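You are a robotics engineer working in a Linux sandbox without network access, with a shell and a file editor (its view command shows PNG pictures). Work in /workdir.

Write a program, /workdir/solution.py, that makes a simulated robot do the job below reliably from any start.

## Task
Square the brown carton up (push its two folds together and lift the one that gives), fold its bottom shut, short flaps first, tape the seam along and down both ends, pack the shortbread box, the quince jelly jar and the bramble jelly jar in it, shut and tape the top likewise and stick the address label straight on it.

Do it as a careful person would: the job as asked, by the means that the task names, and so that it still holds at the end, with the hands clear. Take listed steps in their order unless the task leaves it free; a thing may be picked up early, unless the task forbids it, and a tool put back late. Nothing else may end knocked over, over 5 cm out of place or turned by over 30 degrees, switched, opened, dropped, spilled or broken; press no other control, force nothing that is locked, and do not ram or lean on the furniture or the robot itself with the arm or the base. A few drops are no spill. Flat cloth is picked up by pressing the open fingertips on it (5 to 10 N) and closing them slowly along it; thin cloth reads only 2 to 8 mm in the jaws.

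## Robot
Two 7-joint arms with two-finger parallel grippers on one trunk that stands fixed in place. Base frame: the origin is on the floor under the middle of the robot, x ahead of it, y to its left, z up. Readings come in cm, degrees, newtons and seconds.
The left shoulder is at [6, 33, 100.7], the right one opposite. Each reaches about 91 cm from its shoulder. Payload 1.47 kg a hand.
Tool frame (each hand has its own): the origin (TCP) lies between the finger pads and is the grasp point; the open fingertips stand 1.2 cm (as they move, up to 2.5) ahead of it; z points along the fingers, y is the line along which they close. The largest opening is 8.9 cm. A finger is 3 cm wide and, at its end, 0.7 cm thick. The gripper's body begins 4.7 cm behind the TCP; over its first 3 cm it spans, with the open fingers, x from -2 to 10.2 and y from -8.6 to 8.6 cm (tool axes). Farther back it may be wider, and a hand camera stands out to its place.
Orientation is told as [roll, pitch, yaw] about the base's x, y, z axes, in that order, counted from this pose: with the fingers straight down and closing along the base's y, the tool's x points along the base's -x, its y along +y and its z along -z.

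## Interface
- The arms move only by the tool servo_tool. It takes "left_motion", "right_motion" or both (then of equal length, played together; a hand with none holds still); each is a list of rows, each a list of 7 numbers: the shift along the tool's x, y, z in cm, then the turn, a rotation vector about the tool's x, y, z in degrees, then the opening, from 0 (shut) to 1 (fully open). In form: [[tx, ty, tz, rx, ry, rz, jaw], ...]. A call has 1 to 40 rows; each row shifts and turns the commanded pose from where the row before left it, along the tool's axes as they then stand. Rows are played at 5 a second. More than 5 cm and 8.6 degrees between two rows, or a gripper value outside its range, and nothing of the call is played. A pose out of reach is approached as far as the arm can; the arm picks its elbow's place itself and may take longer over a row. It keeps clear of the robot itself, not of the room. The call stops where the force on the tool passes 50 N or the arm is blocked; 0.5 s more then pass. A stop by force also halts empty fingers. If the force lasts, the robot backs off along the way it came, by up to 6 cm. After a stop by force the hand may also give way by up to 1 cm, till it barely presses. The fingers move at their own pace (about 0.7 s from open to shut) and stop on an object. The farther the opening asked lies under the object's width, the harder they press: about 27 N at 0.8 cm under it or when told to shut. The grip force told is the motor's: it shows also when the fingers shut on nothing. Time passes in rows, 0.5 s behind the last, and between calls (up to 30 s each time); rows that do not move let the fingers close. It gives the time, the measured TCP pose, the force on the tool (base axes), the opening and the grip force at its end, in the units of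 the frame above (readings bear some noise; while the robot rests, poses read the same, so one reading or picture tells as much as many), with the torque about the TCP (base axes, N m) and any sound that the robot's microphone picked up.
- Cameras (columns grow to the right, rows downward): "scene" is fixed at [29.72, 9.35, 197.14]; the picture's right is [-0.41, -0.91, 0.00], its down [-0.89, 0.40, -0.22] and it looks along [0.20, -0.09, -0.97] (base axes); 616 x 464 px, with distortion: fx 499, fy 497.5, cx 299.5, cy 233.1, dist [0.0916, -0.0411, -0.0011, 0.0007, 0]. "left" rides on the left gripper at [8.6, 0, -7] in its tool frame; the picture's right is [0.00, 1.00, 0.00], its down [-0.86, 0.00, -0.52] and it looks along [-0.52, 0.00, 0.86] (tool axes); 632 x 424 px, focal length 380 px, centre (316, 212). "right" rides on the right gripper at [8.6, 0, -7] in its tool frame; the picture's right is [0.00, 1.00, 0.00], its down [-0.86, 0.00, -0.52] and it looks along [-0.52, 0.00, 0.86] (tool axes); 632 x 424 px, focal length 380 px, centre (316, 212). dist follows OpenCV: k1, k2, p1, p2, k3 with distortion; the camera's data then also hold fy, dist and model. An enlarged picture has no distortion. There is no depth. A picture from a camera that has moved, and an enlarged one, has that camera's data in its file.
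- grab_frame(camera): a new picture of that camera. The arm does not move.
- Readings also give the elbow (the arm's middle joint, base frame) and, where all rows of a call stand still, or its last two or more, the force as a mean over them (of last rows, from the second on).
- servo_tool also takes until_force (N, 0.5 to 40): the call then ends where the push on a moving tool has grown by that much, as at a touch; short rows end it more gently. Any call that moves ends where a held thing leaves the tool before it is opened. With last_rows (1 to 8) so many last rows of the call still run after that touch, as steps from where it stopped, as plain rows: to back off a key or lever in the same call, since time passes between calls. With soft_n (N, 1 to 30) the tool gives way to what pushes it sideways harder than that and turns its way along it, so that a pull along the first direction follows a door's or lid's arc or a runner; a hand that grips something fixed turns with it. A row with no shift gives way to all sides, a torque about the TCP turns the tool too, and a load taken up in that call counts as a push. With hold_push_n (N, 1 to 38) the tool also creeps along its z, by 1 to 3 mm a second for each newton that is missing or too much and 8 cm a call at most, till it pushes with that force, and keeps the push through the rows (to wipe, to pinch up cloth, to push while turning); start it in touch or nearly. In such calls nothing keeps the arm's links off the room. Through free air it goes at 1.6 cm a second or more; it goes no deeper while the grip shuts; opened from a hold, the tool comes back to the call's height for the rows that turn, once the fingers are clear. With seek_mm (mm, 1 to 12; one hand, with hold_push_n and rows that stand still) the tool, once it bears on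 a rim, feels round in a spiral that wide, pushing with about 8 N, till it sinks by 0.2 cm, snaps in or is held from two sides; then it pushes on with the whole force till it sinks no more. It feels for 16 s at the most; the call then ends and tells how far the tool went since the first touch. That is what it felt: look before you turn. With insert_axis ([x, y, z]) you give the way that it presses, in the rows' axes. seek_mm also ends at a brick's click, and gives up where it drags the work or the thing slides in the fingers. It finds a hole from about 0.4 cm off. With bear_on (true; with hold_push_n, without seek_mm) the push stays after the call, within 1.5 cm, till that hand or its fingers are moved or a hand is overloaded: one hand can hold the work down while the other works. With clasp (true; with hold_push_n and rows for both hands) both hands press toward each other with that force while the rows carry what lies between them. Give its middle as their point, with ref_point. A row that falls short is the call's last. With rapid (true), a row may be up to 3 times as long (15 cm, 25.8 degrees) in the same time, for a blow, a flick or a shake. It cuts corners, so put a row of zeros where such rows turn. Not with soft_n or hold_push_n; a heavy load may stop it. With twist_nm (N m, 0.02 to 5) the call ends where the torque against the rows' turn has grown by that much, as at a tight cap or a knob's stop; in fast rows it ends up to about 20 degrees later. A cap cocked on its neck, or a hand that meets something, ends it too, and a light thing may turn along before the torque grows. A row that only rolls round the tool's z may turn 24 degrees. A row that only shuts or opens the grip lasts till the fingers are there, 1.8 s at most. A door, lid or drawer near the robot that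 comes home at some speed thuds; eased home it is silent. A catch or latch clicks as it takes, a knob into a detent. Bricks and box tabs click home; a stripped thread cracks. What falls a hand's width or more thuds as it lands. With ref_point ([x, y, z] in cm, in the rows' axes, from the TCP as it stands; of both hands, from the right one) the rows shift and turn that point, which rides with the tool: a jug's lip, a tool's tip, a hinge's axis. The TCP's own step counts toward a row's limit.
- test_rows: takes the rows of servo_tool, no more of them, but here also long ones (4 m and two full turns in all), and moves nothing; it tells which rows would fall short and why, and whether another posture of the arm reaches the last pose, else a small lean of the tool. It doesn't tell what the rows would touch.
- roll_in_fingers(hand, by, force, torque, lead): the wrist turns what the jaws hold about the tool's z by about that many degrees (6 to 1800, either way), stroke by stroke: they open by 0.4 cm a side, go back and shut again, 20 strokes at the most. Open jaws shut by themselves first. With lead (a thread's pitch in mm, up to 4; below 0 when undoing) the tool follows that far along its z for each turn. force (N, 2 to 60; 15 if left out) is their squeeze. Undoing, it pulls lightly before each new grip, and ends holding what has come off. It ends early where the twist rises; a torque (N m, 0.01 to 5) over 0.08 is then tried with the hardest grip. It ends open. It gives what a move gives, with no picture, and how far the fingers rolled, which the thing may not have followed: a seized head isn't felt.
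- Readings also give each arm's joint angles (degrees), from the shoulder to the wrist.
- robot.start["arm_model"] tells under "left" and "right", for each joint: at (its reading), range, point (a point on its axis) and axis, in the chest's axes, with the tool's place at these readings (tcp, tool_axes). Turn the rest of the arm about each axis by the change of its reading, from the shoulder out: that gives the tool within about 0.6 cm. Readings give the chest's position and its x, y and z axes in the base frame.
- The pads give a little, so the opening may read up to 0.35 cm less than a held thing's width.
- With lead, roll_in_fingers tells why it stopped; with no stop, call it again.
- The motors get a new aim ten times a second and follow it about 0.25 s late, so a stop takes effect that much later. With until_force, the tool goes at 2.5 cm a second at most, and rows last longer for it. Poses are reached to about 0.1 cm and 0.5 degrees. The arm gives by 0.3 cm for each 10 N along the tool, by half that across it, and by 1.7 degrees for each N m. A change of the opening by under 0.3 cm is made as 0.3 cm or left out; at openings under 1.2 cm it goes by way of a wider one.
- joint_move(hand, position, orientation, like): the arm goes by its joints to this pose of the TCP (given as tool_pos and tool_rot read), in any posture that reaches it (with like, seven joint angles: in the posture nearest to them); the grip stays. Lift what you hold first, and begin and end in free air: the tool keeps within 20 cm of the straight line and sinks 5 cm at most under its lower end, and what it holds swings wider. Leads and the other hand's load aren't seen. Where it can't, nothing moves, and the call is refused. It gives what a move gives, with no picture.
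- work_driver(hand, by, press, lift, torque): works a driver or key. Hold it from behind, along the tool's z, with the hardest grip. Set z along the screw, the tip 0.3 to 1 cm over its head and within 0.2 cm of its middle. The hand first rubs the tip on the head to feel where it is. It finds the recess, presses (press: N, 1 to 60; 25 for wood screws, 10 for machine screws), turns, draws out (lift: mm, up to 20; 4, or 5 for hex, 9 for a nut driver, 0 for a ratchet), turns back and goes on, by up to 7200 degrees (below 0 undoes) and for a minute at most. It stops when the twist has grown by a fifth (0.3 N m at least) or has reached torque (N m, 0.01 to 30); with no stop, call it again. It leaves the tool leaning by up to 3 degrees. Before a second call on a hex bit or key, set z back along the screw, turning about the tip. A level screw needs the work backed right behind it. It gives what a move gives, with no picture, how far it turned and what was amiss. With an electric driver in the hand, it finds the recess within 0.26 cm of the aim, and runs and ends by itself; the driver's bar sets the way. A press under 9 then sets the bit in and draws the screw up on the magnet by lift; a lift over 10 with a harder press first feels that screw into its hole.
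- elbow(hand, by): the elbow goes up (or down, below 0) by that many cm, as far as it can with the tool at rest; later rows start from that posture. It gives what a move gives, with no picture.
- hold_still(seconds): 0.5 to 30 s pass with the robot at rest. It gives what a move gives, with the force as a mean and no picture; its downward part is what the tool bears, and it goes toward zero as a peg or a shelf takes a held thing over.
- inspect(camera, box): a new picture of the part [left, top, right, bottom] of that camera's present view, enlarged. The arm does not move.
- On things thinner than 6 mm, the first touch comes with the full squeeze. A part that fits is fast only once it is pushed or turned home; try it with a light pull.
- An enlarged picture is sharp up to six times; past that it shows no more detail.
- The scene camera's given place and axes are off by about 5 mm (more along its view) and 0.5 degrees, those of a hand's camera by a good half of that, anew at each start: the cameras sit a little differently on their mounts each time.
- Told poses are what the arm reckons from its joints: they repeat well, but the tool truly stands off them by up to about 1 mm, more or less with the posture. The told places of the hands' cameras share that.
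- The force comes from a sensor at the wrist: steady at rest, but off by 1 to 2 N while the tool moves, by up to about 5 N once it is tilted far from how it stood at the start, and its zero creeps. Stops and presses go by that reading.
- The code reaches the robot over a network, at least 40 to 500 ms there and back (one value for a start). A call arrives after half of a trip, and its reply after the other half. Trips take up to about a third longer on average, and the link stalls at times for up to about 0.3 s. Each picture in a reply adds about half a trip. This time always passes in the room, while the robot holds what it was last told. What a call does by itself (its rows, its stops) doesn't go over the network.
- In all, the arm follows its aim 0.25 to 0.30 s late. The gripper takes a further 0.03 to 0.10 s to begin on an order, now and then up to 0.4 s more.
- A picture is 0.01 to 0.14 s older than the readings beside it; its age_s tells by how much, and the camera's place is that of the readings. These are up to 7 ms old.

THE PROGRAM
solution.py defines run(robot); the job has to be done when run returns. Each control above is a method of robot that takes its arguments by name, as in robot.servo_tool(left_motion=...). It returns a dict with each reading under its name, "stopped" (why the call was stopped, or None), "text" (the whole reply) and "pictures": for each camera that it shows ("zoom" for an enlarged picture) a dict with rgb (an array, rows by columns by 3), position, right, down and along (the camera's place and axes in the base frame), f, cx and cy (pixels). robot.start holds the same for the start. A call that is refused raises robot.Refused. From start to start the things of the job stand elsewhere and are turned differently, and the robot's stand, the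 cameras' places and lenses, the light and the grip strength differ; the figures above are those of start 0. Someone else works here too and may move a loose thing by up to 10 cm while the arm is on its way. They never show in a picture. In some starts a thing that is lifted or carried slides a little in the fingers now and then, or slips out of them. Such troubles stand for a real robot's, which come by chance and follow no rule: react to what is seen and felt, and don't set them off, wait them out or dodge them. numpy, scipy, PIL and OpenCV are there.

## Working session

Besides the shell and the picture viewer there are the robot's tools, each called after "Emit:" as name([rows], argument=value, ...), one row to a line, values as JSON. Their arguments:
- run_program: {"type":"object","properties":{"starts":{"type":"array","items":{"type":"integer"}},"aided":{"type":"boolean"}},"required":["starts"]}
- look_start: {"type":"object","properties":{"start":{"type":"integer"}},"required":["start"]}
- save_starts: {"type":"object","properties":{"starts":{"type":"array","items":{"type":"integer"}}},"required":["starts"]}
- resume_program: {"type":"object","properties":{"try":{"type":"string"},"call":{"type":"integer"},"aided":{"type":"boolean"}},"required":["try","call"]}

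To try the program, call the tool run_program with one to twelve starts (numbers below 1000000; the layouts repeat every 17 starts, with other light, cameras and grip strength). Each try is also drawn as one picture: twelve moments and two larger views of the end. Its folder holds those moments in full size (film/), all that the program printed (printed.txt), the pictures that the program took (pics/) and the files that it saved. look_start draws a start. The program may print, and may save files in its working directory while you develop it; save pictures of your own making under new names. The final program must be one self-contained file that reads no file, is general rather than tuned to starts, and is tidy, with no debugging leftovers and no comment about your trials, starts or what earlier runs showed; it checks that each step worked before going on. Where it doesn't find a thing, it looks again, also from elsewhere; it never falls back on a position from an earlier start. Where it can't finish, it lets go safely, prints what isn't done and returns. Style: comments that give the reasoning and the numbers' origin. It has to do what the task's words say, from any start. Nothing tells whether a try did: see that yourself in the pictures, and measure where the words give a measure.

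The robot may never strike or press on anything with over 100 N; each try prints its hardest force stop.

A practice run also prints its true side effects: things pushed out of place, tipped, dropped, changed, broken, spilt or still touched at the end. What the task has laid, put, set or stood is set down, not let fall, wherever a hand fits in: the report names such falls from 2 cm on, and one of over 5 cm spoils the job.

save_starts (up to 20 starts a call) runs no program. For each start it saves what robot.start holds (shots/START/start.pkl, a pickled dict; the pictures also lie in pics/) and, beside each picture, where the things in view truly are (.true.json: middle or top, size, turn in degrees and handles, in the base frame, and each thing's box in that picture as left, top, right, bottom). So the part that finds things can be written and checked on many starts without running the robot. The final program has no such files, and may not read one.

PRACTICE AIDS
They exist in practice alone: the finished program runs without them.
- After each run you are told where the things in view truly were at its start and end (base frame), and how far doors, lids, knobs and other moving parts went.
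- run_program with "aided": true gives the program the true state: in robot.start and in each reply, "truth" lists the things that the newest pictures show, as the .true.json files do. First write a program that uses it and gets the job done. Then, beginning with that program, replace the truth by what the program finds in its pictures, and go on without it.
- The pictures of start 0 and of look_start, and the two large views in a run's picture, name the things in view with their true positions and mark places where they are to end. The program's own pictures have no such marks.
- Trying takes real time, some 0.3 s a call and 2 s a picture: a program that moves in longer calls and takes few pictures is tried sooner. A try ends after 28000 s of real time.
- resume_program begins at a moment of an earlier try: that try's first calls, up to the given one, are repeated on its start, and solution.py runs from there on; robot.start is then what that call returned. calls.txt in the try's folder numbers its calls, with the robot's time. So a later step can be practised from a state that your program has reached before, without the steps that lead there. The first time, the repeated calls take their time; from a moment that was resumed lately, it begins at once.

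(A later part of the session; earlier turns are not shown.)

```bash
cd /workdir; sed -n 451,870p src/p3_job.py
```

```text
        start = self.carton.at + UP * (below + offset) - across * offset
        end = vec(*goal, self.table + ahead + offset - 0.1)
        arms.move(**together([clasp(start + UP * 16 - across * 3, yaw, 4, 30, toe), clasp(start + UP * 8, yaw, 2.5, pitch, toe)]))
        arms.approach(**together([clasp(start, yaw, 1.5, pitch, toe)]), step=1)
        self.squeeze(clasp(start, yaw, -squeeze, pitch, toe))
        stations = []
        for s in np.linspace(0, 1, 7):  # the lowest corner stays 1.2 cm above the table
            height = self.table + (below + offset) * cosd(90 * s) + (ahead + offset) * sind(90 * s) + 1.2
            stations.append(clasp(vec(*(start + (end - start) * s)[:2], height), yaw + (CROSSWISE - yaw) * s,
                                  -squeeze, pitch - 90 * s, toe))
        self.carton = self.carton._replace(at=vec(*goal, self.table))
        arms.move(**together(stations + [clasp(end, CROSSWISE, -squeeze, pitch - 90, toe)]), step=1.5)
        arms.move(**together([clasp(end, CROSSWISE, 1, pitch - 90, toe)]), step=0.7)
        arms.move(**together([clasp(end, CROSSWISE, 3, pitch - 90, toe), clasp(end + UP * 16, CROSSWISE, 5, 0, toe)]))

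    def squeeze(self, poses):
        """Closes the clasp, and checks that both hands feel the carton between them."""
        arms = self.arms
        before = {hand: arms.force(hand) for hand in HANDS}
        arms.move(**together([poses]), step=0.8)
        apart = unit(poses["left"].at - poses["right"].at)
        felt = [(arms.force(hand) - before[hand]) @ apart * side for hand, side in zip(HANDS, (1, -1))]
        if not 2 < np.mean(felt) < 22:
            arms.move(**{hand: [shifted(poses[hand], apart * side * 4)] for hand, side in zip(HANDS, (1, -1))}, step=1)
            raise Setback("the hands did not get hold of the carton")

    def turn_over(self, before, after, ahead, below):
        def goal():
            return WORK_X, self.work_y(31)
        self.achieve(lambda: self.see_carton(before, after) == 1, lambda: self.tumble(goal(), ahead, below))

    def bring(self, shape, y, yaw):
        """Has the standing carton stand at that place and yaw."""
        goal = vec(WORK_X, y, self.table)

        def there():
            self.see_carton(shape)
            return flat_distance(self.carton.at, goal) < 2.5 and abs(self.carton.yaw - yaw) < 5
        self.achieve(there, lambda: self.carry(goal, yaw, shape.level + 0.8))

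    def carry(self, goal, yaw, height):
        arms, start, first = self.arms, self.carton.at + UP * height, self.carton.yaw
        end, squeeze = goal + UP * height, 0.7

        def station(middle, yaw, gap):  # these leans suit both arms at any yaw that is needed
            return clasp(middle, yaw, gap, (15, 50), (40, 35))
        arms.move(**together([station(start + UP * 18, first, 4), station(start + UP * 10, first, 3)]))
        arms.approach(**together([station(start + UP * 3, first, 2.5), station(start, first, 1.5)]), step=1)
        self.squeeze(station(start, first, -squeeze))
        self.carton = self.carton._replace(at=goal)
        arms.move(**together([station(start + (end - start) * s + UP, first + (yaw - first) * s, -squeeze)
                              for s in np.linspace(0, 1, 6)] + [station(end - UP * 0.1, yaw, -squeeze)]), step=1.5)
        arms.move(**together([station(end, yaw, 1)]), step=0.7)
        arms.move(**together([station(end, yaw, 2.5), station(end + UP * 18, yaw, 4)]))

    # ------------------------------------------------------------ folding the flaps

    def at_mouth(self, foot):
        """Gives points by their place outward from the middle, across and up from the short flaps' creases."""
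        along, across = carton_axes(self.carton.yaw)
        middle = self.carton.at + UP * (foot + SHORT_WALL / 2)
        outward = {"left": -along, "right": along}
        return outward, across, lambda hand, out, x, z: middle + outward[hand] * out + across * x + UP * z

    def fold_short_flaps(self, foot):
        """Pushes both short flaps in, past level, which takes most of the spring out of their creases."""
        outward, _, point = self.at_mouth(foot)

        def poke(*stations):
            paths = {}
            for hand, out in outward.items():
                axes = frame(-UP * cosd(40) - out * sind(40), out)
                paths[hand] = [tips_at(point(hand, s, 0, z) - axes[:, 0] * HALF_FINGER, axes, 0) for s, z in stations]
            return paths
        self.arms.move(**poke((16, 14), (15, 8)))
        self.arms.approach(**poke((14.5, 3)), step=1)
        self.arms.move(**poke((13.1, 3), (11, 3.3), (9.3, 3.4), (7.7, 3.0), (6.8, 2.1), (6.5, 0.6), (6.7, -1.3)), step=1)
        self.arms.move(**poke((6.7, 4), (15, 6), (16, 12)), step=1.5)

    def fold_long_flaps(self, foot):
        """Folds the far and then the near long flap over the short ones.

        A long flap jams on a short one that has sprung up. So each hand comes in from its end
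        with the jaws spread, holds its short flap down with one finger, and closes the other
        finger over the long flap. The two hands' sideways pushes cancel.
        """
        arms = self.arms
        outward, across, point = self.at_mouth(foot)

        def span(hand, near, far, down):
            """The hand with the lower inner corners of its fingertips at near and far."""
            under = np.cross(unit(far - near), outward[hand])
            under *= -np.sign(under[2])
            axes = frame(under * cosd(66) - outward[hand] * sind(66), under)  # flatter, the camera meets the wall
            jaw = min(1, np.linalg.norm(far - near) / STROKE)
            return tips_at((near + far) / 2 - axes[:, 0] * HALF_FINGER - UP * down, axes, jaw)

        def on_flap(angle, r):
            """Across and up, for a point outside the far flap, r from its crease."""
            return (WIDTH / 2 - r * sind(angle) + BOARD * cosd(angle), 0.4 + r * cosd(angle) + BOARD * sind(angle))

        def spread(hand, out, z, down=0.0, roll=8):
            near = point(hand, out, -1.1, z)
            return span(hand, near, near + (across * cosd(roll) + UP * sind(roll)) * STROKE, down)

        def far_flap(hand, angle, r, z=-0.4, down=1.5):
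            return span(hand, point(hand, 8.5, -1.1, z), point(hand, 8.5, *on_flap(angle, r)), down)

        def near_flap(hand, angle, r, down=2.0, out=8):
            x, z = on_flap(angle, r)
            return span(hand, point(hand, out, -x, z), point(hand, out, 1.3, 0.85), down)

        def both(pose, *stations):
            return {hand: [pose(hand, *station) for station in stations] for hand in HANDS}

        arms.move(**both(spread, (17, 12), (16, 6)))
        arms.approach(**both(spread, (15, 2.6), (8.5, 2.6)), step=1)
        arms.move(**both(spread, (8.5, -0.4, 1.5, 12)), step=0.8)
        # The jaws lag behind the arms, so each stretch is a call of its own.
        for stretch in ([(-15, 2.3), (0, 2.5), (15, 3.0), (30, 3.4)], [(45, 3.6), (60, 3.5)],
                        [(75, 3.4), (88, 3.4)], [(90, 3.4, 1.6, 1)]):
            arms.move(**both(far_flap, *stretch), step=0.5, swing=3)
        for hand in HANDS:  # one hand at a time changes its hold; the other keeps the far flap down
            here = arms.aim[hand]
            arms.go(hand, shifted(here, UP * 2.5), shifted(here, UP * 2.5 + outward[hand] * 6))
            arms.go(hand, *[near_flap(hand, -25, 2.4, -1, 14)] * 3)
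            arms.go(hand, near_flap(hand, -25, 2.4, -1), step=2)
            arms.go(hand, near_flap(hand, -22, 2.4), step=0.5)
        for stretch in ([(0, 3.2), (15, 3.9), (30, 4.3)], [(45, 4.3), (60, 4.0)], [(75, 3.6), (90, 3.3)]):
            arms.move(**both(near_flap, *stretch), step=0.5, swing=3)
        arms.move(**{hand: [shifted(arms.aim[hand], UP * z + outward[hand] * s) for z, s in ((3, 0), (5, 1), (7, 7), (16, 9))]
                     for hand in HANDS}, step=1.5)

    def fold_shut(self, foot):
        opened, started, shut = standing(foot), standing(foot, 0, 55, 10), standing(foot, 52, 85, 10)
        self.bring(opened, self.work_y(31), CROSSWISE)
        self.achieve(lambda: self.see_carton(opened, started) == 1, lambda: self.fold_short_flaps(foot))
        self.achieve(lambda: self.see_carton(started, shut) == 1, lambda: self.fold_long_flaps(foot))

    # ------------------------------------------------------------ the tape gun

    def gun_grasp(self):
        along = heading(self.gun.yaw)
        return Pose(self.gun.at + turn(UP, self.gun.yaw) @ GUN_GRIP, frame(-UP, -along), 0.6)

    def gun_way(self):
        """From over the gun's place to hanging roller down, and the last joint's angle at the place.

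        That joint is near an end of its travel there, so the hand turns half round away from that end.
        """
        over = shifted(self.gun_grasp(), UP * 26)
        off = wrap(bearing(over.at - SHOULDER["right"]) - self.gun.yaw)
        sense = -1 if off > -1 else 1
        y = max(over.at[1] - 4, -48)
        way = [Pose(over.at, over.axes), Pose(vec(62, y, self.table + 31), rpy(0, 0, 90 * sense)),
               Pose(vec(60, y, self.table + 35), rpy(0, 0, 180)), Pose(vec(62, max(y, -34), self.table + 40), rpy(0, 90, 180))]
        return way, float(np.clip(off + 180 * sense, -165, 165))

    def pick_gun(self):
        arms = self.arms
        for _ in range(3):
            grasp, before = self.gun_grasp(), self.gun
            arms.by_joints("right", shifted(grasp, UP * 22), [bearing(grasp.at - SHOULDER["right"]), 20, 0, 80, 0, 80, self.gun_way()[1]])
            self.gun = find(self.look(right=shifted(grasp, UP * 11, 1)), GUN, self.table, before.at, before.yaw, 14, 40)
            if self.gun.match < GOOD_MATCH:
                arms.shift("right", UP * 12)
                arms.ready("right")
                self.gun = self.search(GUN, "tape gun", "right")
            elif flat_distance(self.gun.at, before.at) < 2 and abs(wrap(self.gun.yaw - before.yaw)) < 5:
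                break
            else:
                arms.shift("right", UP * 12)
        grasp = self.gun_grasp()
        arms.go("right", shifted(grasp, UP * 7))
        arms.approach(right=[grasp], step=1)
        arms.grip("right", 0)
        if abs(arms.width("right") - 2.0) > 0.6:
            arms.grip("right", 0.6)
            raise Setback("the fingers missed the gun's handle")
        arms.carrying = "right"
        way = self.gun_way()[0]
        arms.go("right", shifted(grasp, UP * 4, 0), way[0], step=2)
        arms.go("right", *way[1:], swing=6)

    def return_gun(self):
        arms, grasp = self.arms, self.gun_grasp()
        arms.go("right", *self.gun_way()[0][::-1], swing=6)
        arms.go("right", shifted(grasp, UP * 7, 0), step=2)
        arms.go("right", shifted(grasp, -UP * 0.5, 0), step=0.4, touch=4)
        arms.carrying = None
        arms.grip("right", 0.6)
        arms.shift("right", UP * 22)
        arms.ready("right")

    def run_tape(self, foot):
        """Rolls the tape up the right end, along the seam and down the left end, and cuts it.

        The tape takes where the roller presses with over 4 N. The left hand holds the carton all
        the while: ahead of the roller at first, then behind it.
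        """
        arms = self.arms
        top = self.carton.at + UP * (foot + SHUT_END)
        ahead = -heading(self.carton.yaw)
        wall = END + ROLLER_RADIUS
        place = vec(0, 0, 0)  # the roller's aim: along the seam, above the top, and the gun's lean

        def gun_at(s, z, lean):
            barrel, side = ahead * sind(lean) - UP * cosd(lean), np.cross(UP, ahead)
            axes = frame(-side, -barrel)
            # At the first end the wrist hangs low; skewing the gun lifts it over the label's stand.
            low = self.table + 21 - (top + UP * z - axes @ ROLLER)[2]
            if lean > 0 and low > 0:
                axes = turn(ahead, math.degrees(math.asin(low / WRIST))) @ axes
            return Pose(top + ahead * s + UP * z - axes @ ROLLER, axes)

        def roll(*stations, step=0.7, swing=3):
            arms.go("right", *[gun_at(*station) for station in stations], step=step, swing=swing)
            place[:] = stations[-1]

        def bear(normal, force, stiffness):
            gone = arms.press("right", ahead * normal[0] + UP * normal[1], force, zero, stiffness)
            place[:2] -= vec(*normal) * gone

        def hold(pose, force):
            arms.go("left", shifted(pose, UP * 12), shifted(pose, UP * 5))
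            arms.go("left", shifted(pose, UP * 1.5), step=1)
            arms.go("left", shifted(pose, -UP * 0.3), step=0.7)
            arms.press("left", UP, force, left_zero, limit=1.5)

        # The spread fingertips come down on both long flaps at once.
        axes = frame(-UP * cosd(40) - ahead * sind(40), ahead)
        first_hold = tips_at(top + ahead * 9 - axes[:, 0] * HALF_FINGER, axes, 0.5)
        arms.go("left", shifted(first_hold, UP * 14))
        left_zero = arms.force("left")
        hold(first_hold, 15)

        # A steep lean keeps the wall's push from prying the jaws open; the roll must clear the table.
        lean = 60 if foot > SHUT_END else 52
        roll((-wall - 5, 6, 45), step=3, swing=6)
        roll((-wall - 2.5, -TAPE_DOWN, lean), step=2)
        roll((-wall - 0.8, -TAPE_DOWN, lean))
        zero = arms.force("right")
        arms.heard.clear()
        bear((-1, 0), 6.5, 12)
        roll((place[0], -2.4, lean))
        bear((-1, 0), 6.5, 12)
        here = arms.measured("right")
        error = (here.at + here.axes @ ROLLER - top) @ ahead + wall
        roll((place[0], -0.8, lean))
        roll((error - 11.5, 0.1, lean), (error - 11.1, 0.65, lean - 5), (error - 10.5, 0.9, lean - 12), (error - 10, 1, 0), step=0.4)
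        for s in (-10, -4, 2):
            if s > -10:
                roll((s, place[1], -9), step=1)  # at this lean the push passes through the grip
            bear((0, 1), 9, 20)

        # The tape now holds the flaps. The left hand makes way, and comes back over the gun.
        here = arms.aim["left"]
        arms.go("left", shifted(here, UP * 4), shifted(here, UP * 8 + ahead * 4),
                Pose(vec(52, top[1] + 42, self.table + 38), rpy(0, 20, 180)))
        bear((0, 1), 9, 20)
        roll((9, place[1], -9), step=1)
        roll((9, place[1] + 0.25, -40), (9, place[1] + 0.1, -70))
        home = heading(bearing(SHOULDER["left"] - top))
        axes = frame(-UP * cosd(20) - home * sind(20), -ahead)
        second_hold = tips_at(top + axes[:, 0] * HALF_FINGER, axes, 0.7)
        crossing = Pose(vec(58, top[1] + 20, self.table + 46), axes, 0.7)
        arms.go("left", crossing, shifted(second_hold, UP * 14))
        left_zero = arms.force("left")
        hold(second_hold, 18)
        bear((0, 1), 5.5, 8)
        roll((error + 10.2, place[1], -70))
        # The roller goes round the last edge with some room, or it catches on the flaps' ends.
        roll((error + 11.3, 1.1, -72), (error + 12.4, 0.5, -80), (error + 12.6, -1.6, -80), step=0.5)
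        for z in (-1.6, -3.0, -TAPE_DOWN):
            if z < -1.6:
                roll((place[0], z, -80))
            bear((1, 0), 6, 12)
        # Raising the handle brings the blade against the carton.
        end, before = place[0], len(arms.heard)
        for lean in (-55, -45, -40, -35):
            roll((end + 0.3, -TAPE_DOWN, lean))
            if "snap" in arms.heard[before:]:
                break
        roll((end + 4, -TAPE_DOWN, -65), (end + 9, 0, -70), step=1.5)
        arms.go("left", shifted(arms.aim["left"], UP * 15), crossing,
                Pose(vec(50, top[1] + 46, self.table + 36), rpy(0, 20, 180), 1))
        arms.go("right", Pose(vec(52, top[1] + 8, self.table + 46), turn(UP, 20) @ rpy(0, 90, 180)), swing=6)

    def tape(self, foot):
        """The seam is set square to the right arm, which then reaches both its ends alike."""
        y = self.work_y(27.5)
        shut, taped = standing(foot, 52, 85, 10), standing(foot, 90, 90, 3)
        self.bring(shut, y, bearing(vec(WORK_X, y) - SHOULDER["right"][:2]) - 90)

        def action():
            self.pick_gun()
            self.run_tape(foot)
            self.return_gun()
        self.achieve(lambda: self.see_carton(shut, taped) == 1, action)
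        self.bring(taped, self.work_y(31), CROSSWISE)

    # ------------------------------------------------------------ the label

    def stick_label(self):
        """Takes the label by its free end and lays it along the near top flap."""
        arms = self.arms
        self.see_carton(standing(SHUT_END, 90, 90, 3))
        self.views = []
        self.stand_aside("left")
        pinched = 3.2  # from the label's middle to the fingertips

        def pinch(point, along, tilt, jaw):
            return tips_at(point, frame(along * cosd(tilt) - UP * sind(tilt), np.cross(along, UP)), jaw)

        at = self.label.at
        views = self.look(right=camera_at(vec(min(at[0] - 8, 58), at[1], self.table + 34), at + UP * 4))
        self.label = self.search(LABEL, "label", "right", views)
        outward = bearing(self.label.at - SHOULDER["right"])
        along = heading(outward + wrap(self.label.yaw - outward, 180))
        tip = self.label.at + UP * (self.label.form[0] + 0.2) - along * pinched
        start = pinch(tip - along * 6 + UP * 3, along, 20, 0.25)
        arms.by_joints("right", shifted(start, UP * 12), [outward - 10, 30, 0, 110, 0, -20, 90])
        arms.go("right", start, start)
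        arms.approach(right=[pinch(tip - along * 2.5 + UP * 0.4, along, 20, 0.25), pinch(tip, along, 20, 0.25)], step=1)
        arms.grip("right", 0)
        arms.carrying = "right"
        arms.go("right", pinch(tip + UP * 6, along, 20, 0), pinch(tip + UP * 18, along, 20, 0), step=1.5)

        lengthwise, across = carton_axes(self.carton.yaw)
        along = -lengthwise
        middle = self.carton.at + UP * 2 * SHUT_END - across * WIDTH / 4
        tip = middle - along * pinched
        arms.go("right", pinch(vec(56, (tip[1] + self.label.at[1]) / 2, self.table + 26), heading(50), 25, 0),
                pinch(tip + UP * 10, along, 25, 0), swing=6)
        # The hanging end touches first and sticks; the hand then sinks on an arc round it.
        arms.go("right", pinch(tip + UP * 5.4 + along * 1.3, along, 25, 0), step=1)
        arms.go("right", pinch(tip + UP * 4.4 + along * 1.2, along, 25, 0), pinch(tip + UP * 3.1 + along * 0.7, along, 25, 0),
                pinch(tip + UP * 1.6 + along * 0.2, along, 35, 0), step=0.5)

        def dab(s, side=0.0):
            return tips_at(middle + along * s + across * side, frame(-UP * cosd(25) - along * sind(25), across), 0)
        arms.go("left", shifted(dab(8), UP * 14), shifted(dab(4), UP * 2))
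        zero = arms.force("left")
        arms.go("left", dab(4), step=0.7)
        depth = arms.press("left", UP, 8, zero)
        arms.carrying = None
        arms.grip("right", 0.15)
        arms.go("right", pinch(tip + UP * 2.6 - along * 3, along, 35, 0.15), pinch(tip + UP * 5 - along * 8, along, 35, 0.15), step=0.7)
        arms.go("right", pinch(tip + UP * 16 - along * 18, along, 35, 0.15))
        # It is dabbed, not wiped: a wipe would drag the carton along.
        for s in (4.2, 2.1, 0, -2.1, -4.2):
            for side in (-1.2, 1.2):
                arms.go("left", shifted(arms.aim["left"], UP * 2), shifted(dab(s, side), UP * 1.5),
                        shifted(dab(s, side), -UP * (depth + 0.1)), step=0.8)
        arms.shift("left", UP * 14)
        arms.ready("right")

    # ------------------------------------------------------------ all of it

    def prepare(self):
        self.attempt(self.survey)
        self.attempt(self.feel_table)
        self.make_room()

    def square_up(self):
        def lay_out():
            self.achieve(self.flat_is_placed, self.place_flat, tries=4)

        def first_look():
            lay_out()
            self.calibrate()

        def action():
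            lay_out()
            self.views = []
            self.square()
        self.attempt(first_look)
        lay_out()
        self.views = []
        self.square()
        self.achieve(lambda: self.see_carton(FLAT, lying(88, 4)) == 1, action)

    def fold_bottom(self):
        self.turn_over(lying(88, 4), standing(OPEN_END), OPEN_END, SIDE)
        self.fold_shut(OPEN_END)

    def stand_upright(self):
        on_side = lying(90, 1, far_shut=True)
        self.turn_over(standing(OPEN_END, 90, 90, 3), on_side, SIDE, OPEN_END)
        self.turn_over(on_side, standing(SHUT_END), SHUT_END, SIDE)

    def pack_all(self):
        self.stand_upright()
        for good in GOODS:
            self.achieve(lambda: good not in self.goods and self.is_packed(good), lambda: self.pack(good))

    def steps(self):
        return [("finding the things", self.prepare),
                ("squaring the carton", self.square_up),
                ("folding the bottom", self.fold_bottom),
                ("taping the bottom", lambda: self.tape(OPEN_END)),
                ("packing", self.pack_all),
                ("folding the top", lambda: self.fold_shut(SHUT_END)),
                ("taping the top", lambda: self.tape(SHUT_END)),
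                ("sticking the label on", lambda: self.attempt(self.stick_label))]


def run(robot):
    job = Job(robot)
    steps = job.steps()
    for number, (_, step) in enumerate(steps):
        try:
            step()
        except (Failed, Setback) as trouble:
            job.withdraw()
            print(f"Stopped, since {trouble}. Not done: {', '.join(name for name, _ in steps[number:])}.")
            return
    job.withdraw()
    print("The carton is packed, taped and labelled.")
```

```bash
cd /workdir; cat src/p1_see.py; cat src/dbg.py; cat src/mk; cat src/lg
```

```text
# ---------------------------------------------------------------- seeing
#
# Only the hands' cameras are used: they are the truer ones and can go close.
# Each thing is a set of convex bodies of one colour. Its outline is first slid
# over a plan of the table, and then drawn onto the edges in the pictures.

PLAN_STEP = 0.5
PLAN_X = np.arange(35, 105, PLAN_STEP)  # all that the arms reach, and a margin
PLAN_Y = np.arange(-100, 100, PLAN_STEP)
MOUNT_ERROR = vec(*[math.radians(0.3)] * 3, 0.25, 0.25, 0.5)  # of a hand's camera, as specified


class View:
    """A picture with its pixels sorted by colour."""

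    def __init__(self, picture, mount):
        self.mount = mount  # turn and shift that correct the camera's told place; shared
        self.eye = vec(*picture["position"])
        self.axes = np.array([picture[k] for k in ("right", "down", "along")], float)
        self.focal, self.centre = picture["f"], vec(picture["cx"], picture["cy"])
        self.size = picture["rgb"].shape[:2]
        # Log ratios of the channels, less those of the green table top, depend neither on
        # the light's strength nor on its cast. The limits lie midway between the colours.
        logs = np.log(cv2.GaussianBlur(picture["rgb"].astype(np.float32), (0, 0), 0.8) + 4)
        light, red, blue = logs[..., 1], logs[..., 0] - logs[..., 1], logs[..., 2] - logs[..., 1]
        top = (abs(red + 0.12) < 0.16) & (abs(blue + 0.2) < 0.22) & (red + blue < -0.12) & (light > 3.8)
        if not top.any():
            top[:] = True
        light, red, blue = (c - np.median(c[top]) for c in (light, red, blue))
        self.light, self.red, self.blue = light, red, blue
        table = (red > -0.25) & (red - blue < 0.33) & (red + blue < 0.14) & (blue < 0.16) & (light > -1.2)
        dark = (light < -0.9) & (abs(red) < 0.6) & ~table
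        white = (light > 0.3) & (red + blue > 0.08) & (red < 0.4)
        self.masks = {
            "table": table,
            "ground": table | ((red > 0.4) & (red < 0.95) & (blue > -0.36 * red) & (light > -1.5)),  # or the floor
            "dark": dark,
            "card": (red > 0.15) & (red < 0.9) & (blue < -0.42 * red) & (red - blue > 0.33),
            "red": (red + 2.5 * blue > 0.9) & (red > 0.5) & (light + red > -0.7),  # also pink with glare
            "blue": (blue - red > 0.35) & (blue > 0.2) & (red < 0),
            "green": (red < -0.25) & (blue < 0),
            "white": white,
        }
        for name in ("red", "blue", "green", "white"):  # print and glare count as part of a thing
            mask = cv2.medianBlur(self.masks[name].astype(np.uint8), 3)
            for rim in cv2.findContours(mask, cv2.RETR_EXTERNAL, cv2.CHAIN_APPROX_SIMPLE)[0]:
                hull = cv2.convexHull(rim)
                whole = name == "green" or cv2.contourArea(rim) > 0.8 * cv2.contourArea(hull)
                cv2.drawContours(mask, [hull if whole else rim], -1, 1, cv2.FILLED)
            self.masks[name] = mask > 0

    def against(self, colour):
        """Where a thing of that colour surely is not. Card bears tape and print, and has dark edges."""
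        return self.masks["ground"] if colour == "card" else ~self.masks[colour]

    def project(self, points, mount=None):
        mount = self.mount if mount is None else mount
        local = (points - self.eye) @ self.axes.T
        local = local + np.cross(mount[:3], local) + mount[3:]
        return self.centre - 0.5 + self.focal * local[..., :2] / np.maximum(local[..., 2:], 1)

    def sample(self, image, pixels):
        """The image at these pixels; zero outside the picture."""
        return cv2.remap(image.astype(np.float32), pixels.astype(np.float32), None, cv2.INTER_LINEAR)

    def plan(self, image, height):
        """The image laid onto the plan's grid at that height."""
        grid = np.dstack(np.broadcast_arrays(PLAN_X[:, None], PLAN_Y[None], height))
        return self.sample(image, self.project(grid))


def slab(corner, *edges):
    return np.array([corner + i * edges[0] + j * edges[1] + k * edges[2]
                     for i in (0, 1) for j in (0, 1) for k in (0, 1)])


def block(middle, size):
    return slab(vec(*middle) - vec(*size) / 2, *np.diag(size))


def drum(middle, radius, low, high):
    return np.array([vec(*middle, z) + heading(a) * radius for a in range(0, 360, 15) for z in (low, high)])


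def carton_bodies(skew, first, second):
    """The twelve panels: x along the carton, z toward the first end, origin between the walls.

    skew is the angle between the walls; first and second are how far the flaps of the two
    ends are folded in, in the order front (-y), +x, back, -x.
    """
    across = heading(skew) * WIDTH
    start = -X * LENGTH / 2 - Y * WIDTH / 2
    corners = [start, start + X * LENGTH, start + X * LENGTH + across, start + across]
    bodies = []
    for i in range(4):
        a, b = corners[i], corners[(i + 1) % 4]
        along = unit(b - a)
        out = vec(along[1], -along[0], 0)
        height = SHORT_WALL if i % 2 else LONG_WALL
        lap, inset = 0.15, 0.22  # a wall runs on past its crease; a flap stops short of it
        bodies.append(slab(a - along * lap - UP * height / 2, b - a + 2 * lap * along, UP * height, out * BOARD))
        for end, angle in ((UP, first[i]), (-UP, second[i])):
            bodies.append(slab(a + along * inset + end * height / 2, b - a - 2 * inset * along,
                               (end * cosd(angle) - out * sind(angle)) * FLAP,
                               (out * cosd(angle) + end * sind(angle)) * BOARD))
    return bodies


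# bodies(*form) gives the bodies over the origin on the table. form holds the expected values
# of what may bend, slack their spread. level is the height at which the plan is searched,
# period the turn after which the thing looks the same (0 if round).
Shape = namedtuple("Shape", "colour bodies level period form slack", defaults=((), ()))
Found = namedtuple("Found", "at yaw form match")


def lying(skew, slack, far_shut=False):
    """The carton on a long wall, its origin under that wall's middle; form: skew, flaps."""
    def bodies(skew, *flaps):
        onto_side = np.array([[1, 0, 0], [0, 0, -1], [0, 1, 0]])
        return [b @ onto_side.T + UP * SIDE for b in carton_bodies(skew, flaps[:4], flaps[4:])]
    flaps = [0] * 4 + [90 * far_shut] * 4
    return Shape("card", bodies, 0.5 + 6 * sind(skew), 360 if far_shut or skew < 80 else 180,
                 (skew, *flaps), (slack, *[0.1 + slack / 4] * 8))


def standing(foot, long=0, short=0, slack=6):
    """The carton on an end, foot under the walls' middle; form: skew, upper flaps, lower flaps."""
    def bodies(skew, *flaps):
        return [b - X * WIDTH / 2 * cosd(skew) + UP * foot for b in carton_bodies(skew, flaps[:4], flaps[4:])]
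    lower, give = (90, 0.1) if foot == SHUT_END else (0, 2)
    return Shape("card", bodies, foot, 180, (90, long, short, long, short, *[lower] * 4),
                 (1.5, *[slack] * 4, *[give] * 4))


# The other things, measured on them. The gun's origin is under the middle of its handle.
LABEL_HEIGHT = 7.5
FLAT = lying(2, 0.5)
GUN = Shape("red", lambda: [block((0.6, 0, 2.9), (12.8, 1.9, 2.6)), drum((12.95, 2.78), 3.58, 5.35, 5.45)], 5, 360)
LABEL = Shape("white", lambda z: [block((0, 0, z), (10, 5.6, 0.02))], LABEL_HEIGHT, 180, (LABEL_HEIGHT,), (0.1,))
SHORTBREAD = Shape("green", lambda: [block((0, 0, 2.25), (11, 5, 4.5))], 3, 180)
QUINCE, BRAMBLE = (Shape(c, lambda: [drum((0, 0), 2.25, 5.0, 6.0)], 5.5, 0) for c in ("red", "blue"))


def placed(shape, table, x, y, yaw, *form):
    spin = turn(UP, yaw).T
    return [b @ spin + vec(x, y, table) for b in shape.bodies(*form)]


def silhouette(size, outlines):
    mask = np.zeros(size, np.uint8)
    for points in outlines:
        cv2.fillConvexPoly(mask, cv2.convexHull(np.round(points * 16).astype(np.int32)), 1, shift=4)
    return mask


def search_plan(views, shape, table, guess, yaws, radius):
    """The x, y and yaw at which the thing's colour best fills its outline and ends at it."""
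    level = table + shape.level
    evidence = []
    for view in views:
        mine = view.masks[shape.colour]
        hidden = view.masks["dark"] & ~mine & (shape.colour != "white")  # behind a finger
        evidence.append(view.plan(np.where(mine, 1, -1) * ~hidden, level))
    witnesses = sum(view.plan(np.ones(view.size), level) for view in views)
    allowed = np.hypot(PLAN_X[:, None] - guess[0], PLAN_Y[None] - guess[1]) < radius
    half = 60  # cells; the flat carton reaches 25 cm from its origin
    best = (-np.inf,)
    for yaw in yaws:
        bodies = placed(shape, table, *guess[:2], yaw, *shape.form)
        score = 0
        for view, seen in zip(views, evidence):
            cast = [view.eye + (b - view.eye) * (level - view.eye[2]) / (b[:, 2:] - view.eye[2]) for b in bodies]
            inner = silhouette((2 * half + 1,) * 2, [(c[:, 1::-1] - guess[1::-1]) / PLAN_STEP + half for c in cast])
            ring = cv2.dilate(inner, np.ones((5, 5), np.uint8)) - inner
            pattern = (inner / inner.sum() - ring / ring.sum()).astype(np.float32)
            score = score + cv2.filter2D(seen, -1, pattern, borderType=cv2.BORDER_CONSTANT)
        score /= np.maximum(1, cv2.filter2D(witnesses, -1, abs(pattern) / 2))  # the mean over the views
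        i, j = np.unravel_index(np.argmax(np.where(allowed, score, -np.inf)), allowed.shape)
        best = max(best, (score[i, j], PLAN_X[i], PLAN_Y[j], yaw))
    return vec(*best[1:])


def edge_matches(view, shape, bodies, span):
    """Points on the outline (as weights on the bodies' corners), their outward normals, and how
    many pixels out from each the picture's edge lies (nan where there is none within span)."""
    outlines = [view.project(b) for b in bodies]
    corners = np.vstack(outlines)
    weights, normals, first = [], [], 0
    for points in outlines:
        hull = cv2.convexHull(points.astype(np.float32), returnPoints=False).ravel() + first
        for i, j in zip(hull, np.roll(hull, -1)):
            step = corners[j] - corners[i]
            count = int(np.clip(np.linalg.norm(step) / 4 + 0.5, 0, 100))
            for share in (np.arange(count) + 0.5) / max(count, 1):
                row = np.zeros(len(corners))
                row[[i, j]] = 1 - share, share
                weights.append(row)
                normals.append(unit(step) @ [[0, -1], [1, 0]])
        first += len(points)
    weights, normals = np.reshape(weights, (-1, len(corners))), np.reshape(normals, (-1, 2))
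    if len(weights):
        beyond = (weights @ corners)[:, None] + normals[:, None] * vec(2, 4)[:, None]
        free = view.sample(1 - silhouette(view.size, outlines), beyond).min(1) > 0.6
        weights, normals = weights[free], normals[free]
    if not len(weights):
        return weights, normals, np.zeros(0)
    steps = np.arange(-span - 3, span + 4.0)
    lines = (weights @ corners)[:, None] + normals[:, None] * steps[:, None]
    mine = view.sample(view.masks[shape.colour], lines)
    rest = view.sample(view.against(shape.colour), lines)
    edge = ((rest[:, 3:-3] < 0.5) & (rest[:, 4:-2] >= 0.5) & (rest[:, 6:] >= 0.5)
            & (np.maximum(mine[:, :-6], mine[:, 2:-4]) > 0.5))
    where = steps[3:-3] + (0.5 - rest[:, 3:-3]) / np.maximum(rest[:, 4:-2] - rest[:, 3:-3], 1e-3)
    where = np.where(edge, where, np.inf)
    offsets = where[np.arange(len(where)), np.argmin(abs(where), 1)]
    return weights, normals, np.where(np.isfinite(offsets), offsets, np.nan)


def agreement(views, shape, bodies):
    """Near 1 if the colour fills the outline and ends there, to 0.3 cm; parts out of view count against it."""
    right = wrong = in_view = 0
    for view in views:
        outlines = [view.project(b) for b in bodies]
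        corners = np.vstack(outlines)
        in_view += np.mean(np.all((corners > 0) & (corners < view.size[::-1]), 1))
        inside = silhouette(view.size, outlines)
        cm = view.focal / np.linalg.norm(bodies[0].mean(0) - view.eye)
        depth, gap = (cv2.distanceTransform(m, cv2.DIST_L2, 3) / cm for m in (inside, 1 - inside))
        mine = view.masks[shape.colour]
        hidden = view.masks["dark"] & ~mine
        right += np.sum(mine & (depth > 0))
        wrong += (np.sum(view.against(shape.colour) & ~hidden & (depth > 0.3)) + np.sum(mine & (gap > 0.3) & (gap < 2))
                  + 0.1 * np.sum(hidden & (depth > 0.3)))
    return min(1, in_view) * right / max(1, right + 5 * wrong)


def fit(views, shape, table, pose, mounts=()):
    """Draws the outline onto the pictures' edges by robust least squares, from pose on.

    The given camera mounts are fitted along with it and corrected in place.
    """
    own = 3 + len(shape.form)
    values = np.concatenate([pose, shape.form, *mounts])
    prior = np.concatenate([pose, shape.form, np.zeros(6 * len(mounts))])
    spread = np.concatenate([[5, 5, 20], shape.slack, *[MOUNT_ERROR] * len(mounts)])

    def projected(values):
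        corners = np.vstack(placed(shape, table, *values[:own]))
        trial = {id(m): values[own + 6 * k:own + 6 * k + 6] for k, m in enumerate(mounts)}
        return [view.project(corners, trial.get(id(view.mount))) for view in views]

    for span in (18, 14, 10, 7, 5, 4, 3, 3):
        bodies = placed(shape, table, *values[:own])
        matches = [edge_matches(view, shape, bodies, span) for view in views]
        offsets = np.concatenate([m[2] for m in matches])
        seen = np.isfinite(offsets)
        if seen.sum() < 12:
            return Found(vec(*values[:2], table), values[2], values[3:own], 0.0)

        def outward(values):
            return np.concatenate([np.sum(w @ p * n, 1) for (w, n, _), p in zip(matches, projected(values))])[seen]

        base = outward(values)
        slope = np.array([outward(values + d) - base for d in np.diag(spread * 1e-3)]).T * 1e3
        step = np.zeros(len(values))
        for _ in range(4):
            # Neighbours on one edge share their error, so each counts as good to 2 pixels only.
            trust = 1 / (1 + ((offsets[seen] - slope @ step) / (span / 3)) ** 2) / 2 ** 2
            step = np.linalg.solve(slope.T * trust @ slope + np.eye(len(step)),
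                                   slope.T * trust @ offsets[seen] + (prior - values) / spread)
        values = values + step * spread
        for k, mount in enumerate(mounts):
            mount[:] = values[own + 6 * k:own + 6 * k + 6]
    match = agreement(views, shape, placed(shape, table, *values[:own]))
    return Found(vec(*values[:2], table), values[2], values[3:own], match)


def find(views, shape, table, guess, yaw=0, radius=200, yaw_range=180):
    """Looks for the thing within radius of guess and yaw_range of yaw."""
    reach = min(yaw_range, shape.period / 2)
    x, y, yaw = search_plan(views, shape, table, guess, yaw + np.arange(-reach, reach + 1, 10), radius)
    yaws = yaw + np.arange(-6, 7, 3) if shape.period else [0]
    return fit(views, shape, table, search_plan(views, shape, table, vec(x, y), yaws, 5))



# ======================= development overlay =======================
import json, pickle, base64, traceback, time
from PIL import Image
FIRST, LAST, STATE = 0, 99, None
#CONFIG
def log(*a):
    with open('log.txt', 'a') as f: print(*a, file=f)
class Spy:
    def __init__(s, r): s.r = r; s.start = r.start; s.Refused = r.Refused; s.n = 0; s.T = {}; s.pic = 0; s.t = 0
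    def __getattr__(s, name):
        def call(**kw):
            import sys
            fr = sys._getframe(1); who = []
            while fr and len(who) < 2:
                if fr.f_code.co_name not in ('move', 'go', 'shift', 'grip', 'approach', 'picture', 'look', 'by_joints', '<listcomp>', '<lambda>', 'roll', 'press'): who.append(f'{fr.f_code.co_name}:{fr.f_lineno}')
                fr = fr.f_back
            try: r = getattr(s.r, name)(**kw)
            except s.Refused as e: s.n += 1; log(s.n, 'REFUSED', name, who, e); raise
            s.n += 1; f = lambda a, n=1: ','.join(f'{x:.{n}f}' for x in a)
            if name == 'grab_frame':
                p = r['pictures'][kw['camera']]; nm = f'v{s.n:03d}_{kw["camera"]}'
                json.dump({k: (v.tolist() if hasattr(v, 'tolist') else v) for k, v in p.items() if k != 'rgb'} | {'truth': r.get('truth')}, open(nm + '.json', 'w')); Image.fromarray(p['rgb']).save(nm + '.png')
                s.T.update({t['name']: t for t in r.get('truth') or []}); log(s.n, 'PIC', nm, who[0])
                return r
            hands = [h for h in HANDS if h + '_motion' in kw or kw.get('hand') == h]
            extra = [l[:150] for l in r['text'].split('\n') if not l.startswith(('left_', 'right_', 'chest', 't:', 'left joints', 'right joints', 'stops so far', 'hardest'))]
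            log(s.n, f"[{r['t']:.0f}]", who[0], *[f"{h[0].upper()} {f(r[h+'_tool_pos'])} F {f(r[h+'_ft_force'], 0)} w{r[h+'_grip_width']:.1f} j {f(r[h+'_joint angles'], 0)}" for h in hands], *[e.replace('the force on the tool changed by as much as was asked; the commanded pose now is', 'TOUCH').replace('; the commanded pose is now the measured one', '') for e in extra])
            return r
        return call
_find, _fit = find, fit
SPY = None
def fit(views, shape, table, pose, *a, **kw):
    r = _fit(views, shape, table, pose, *a, **kw)
    log('   FIT', shape.colour, f'lv{shape.level:.1f}', np.round(shape.form[:3], 0).tolist(), '->', np.round(r.at[:2], 2).tolist(), round(r.yaw, 1), np.round(r.form, 1 if len(r.form) < 5 else 0).tolist(), f'm{r.match:.2f}')
    return r
_see = Job.see_carton
def see(self, *shapes):
    try: return _see(self, *shapes)
    finally:
        c = SPY.T.get('brown carton')
        if c: log('   TRUE', c['centre'], c['yaw'], c['tilt'], *[''.join(w[0] for w in k.split()[2:]) + f"={t['now']:.0f}" for k, t in sorted(SPY.T.items()) if 'now' in t and abs(t['now']) > 2.5])
        SPY.T.clear()
Job.see_carton = see
_wd = Job.withdraw
def wd(self):
    import sys
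    e = sys.exc_info()[1]
    if e: log('!! ', type(e).__name__, e, [f'{f.name}:{f.lineno}' for f in traceback.extract_tb(e.__traceback__)][-4:])
    _wd(self)
Job.withdraw = wd
_steps = Job.steps
def dump(job):
    d = dict(table=job.table, mounts=job.mounts, free=np.packbits(job.free).tobytes(), goods={g.name: tuple(f) for g, f in job.goods.items()}, **{k: tuple(getattr(job, k)) for k in ('carton', 'gun', 'label')})
    d['extra'] = {k: tuple(v) for k, v in vars(job).items() if isinstance(v, Found) and k not in d}
    return base64.b85encode(__import__('zlib').compress(pickle.dumps(d))).decode()
def restore(job, text):
    d = pickle.loads(__import__('zlib').decompress(base64.b85decode(text)))
    job.table, job.mounts = d['table'], d['mounts']
    job.free = np.unpackbits(np.frombuffer(d['free'], np.uint8)).reshape(len(PLAN_X), -1) > 0
    job.goods = {g: Found(*d['goods'][g.name]) for g in GOODS if g.name in d['goods']}
    for k in ('carton', 'gun', 'label'): setattr(job, k, Found(*d[k]))
    for k, v in d['extra'].items(): setattr(job, k, Found(*v))
    for h in HANDS: job.arms.aim[h] = job.arms.aim[h]._replace(jaw=min(1, job.arms.width(h) / STROKE))
def steps(self):
    if STATE: restore(self, STATE[0]); SPY.n = STATE[1]
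    def wrapped(i, name, f):
        def g():
            log('=====', i, name, 'call', SPY.n)
            if i: open(f'state{i}.txt', 'w').write(repr((dump(self), SPY.n)))
            f()
            if i == LAST: open(f'state{i+1}.txt', 'w').write(repr((dump(self), SPY.n)))
            if i == 1: log('   MOUNTS', round(self.table, 2), *[(np.degrees(m[:3]).round(2).tolist(), m[3:].round(2).tolist()) for m in self.mounts.values()])
        return name, g
    return [wrapped(i, *s) for i, s in enumerate(_steps(self)) if FIRST <= i <= LAST]
Job.steps = steps
_run = run
def run(robot):
    global SPY
    SPY = Spy(robot); _run(SPY); log('===== end', SPY.n)
#!/usr/bin/env python3
"""mk [final] | mk [last=N] [from=RUNDIR:N] [extra.py]"""
import sys, os, glob, py_compile
os.chdir('/workdir/src')
s = ''.join(open(f).read() for f in sorted(glob.glob('p[0-9]_*.py')))
if 'final' not in sys.argv:
    cfg = ''; extra = ''
    for a in sys.argv[1:]:
        if a.startswith('last='): cfg += f'LAST = {a[5:]}\n'
        elif a.startswith('from='):
            d, n = a[5:].split(':'); d = glob.glob(f'/workdir/runs/{d}*')[0]; st = open(f'{d}/state{n}.txt').read()
            cfg += f'FIRST = {n}\nSTATE = {st}\n'; print(os.path.basename(d), 'call', eval(st)[1])
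        else: extra += open(a).read()
    s += open('dbg.py').read().replace('#CONFIG\n', cfg) + extra
open('/workdir/solution.py', 'w').write(s); py_compile.compile('/workdir/solution.py', doraise=True)
#!/bin/bash
# lg RUN [pattern] : summary of a run's log; lg RUN from to : calls
d=$(ls -d /workdir/runs/$1* | tail -1)
if [[ "$2" =~ ^[0-9]+$ ]]; then awk -v a=$2 -v b=$3 '$1 ~ /^[0-9]+$/ {n=$1} n>=a && n<=b' $d/log.txt | if [ -z "$4" ]; then sed -E 's/ j [-0-9,]+//g'; else cat; fi | cut -c1-230
else grep -E "${2:-=====|FIT|TRUE|!!|MOUNT|REFUSED|leant|reach|blocked|limit|thud}" $d/log.txt | sed -E 's/ j [-0-9,]+//g' | cut -c1-230; fi
```

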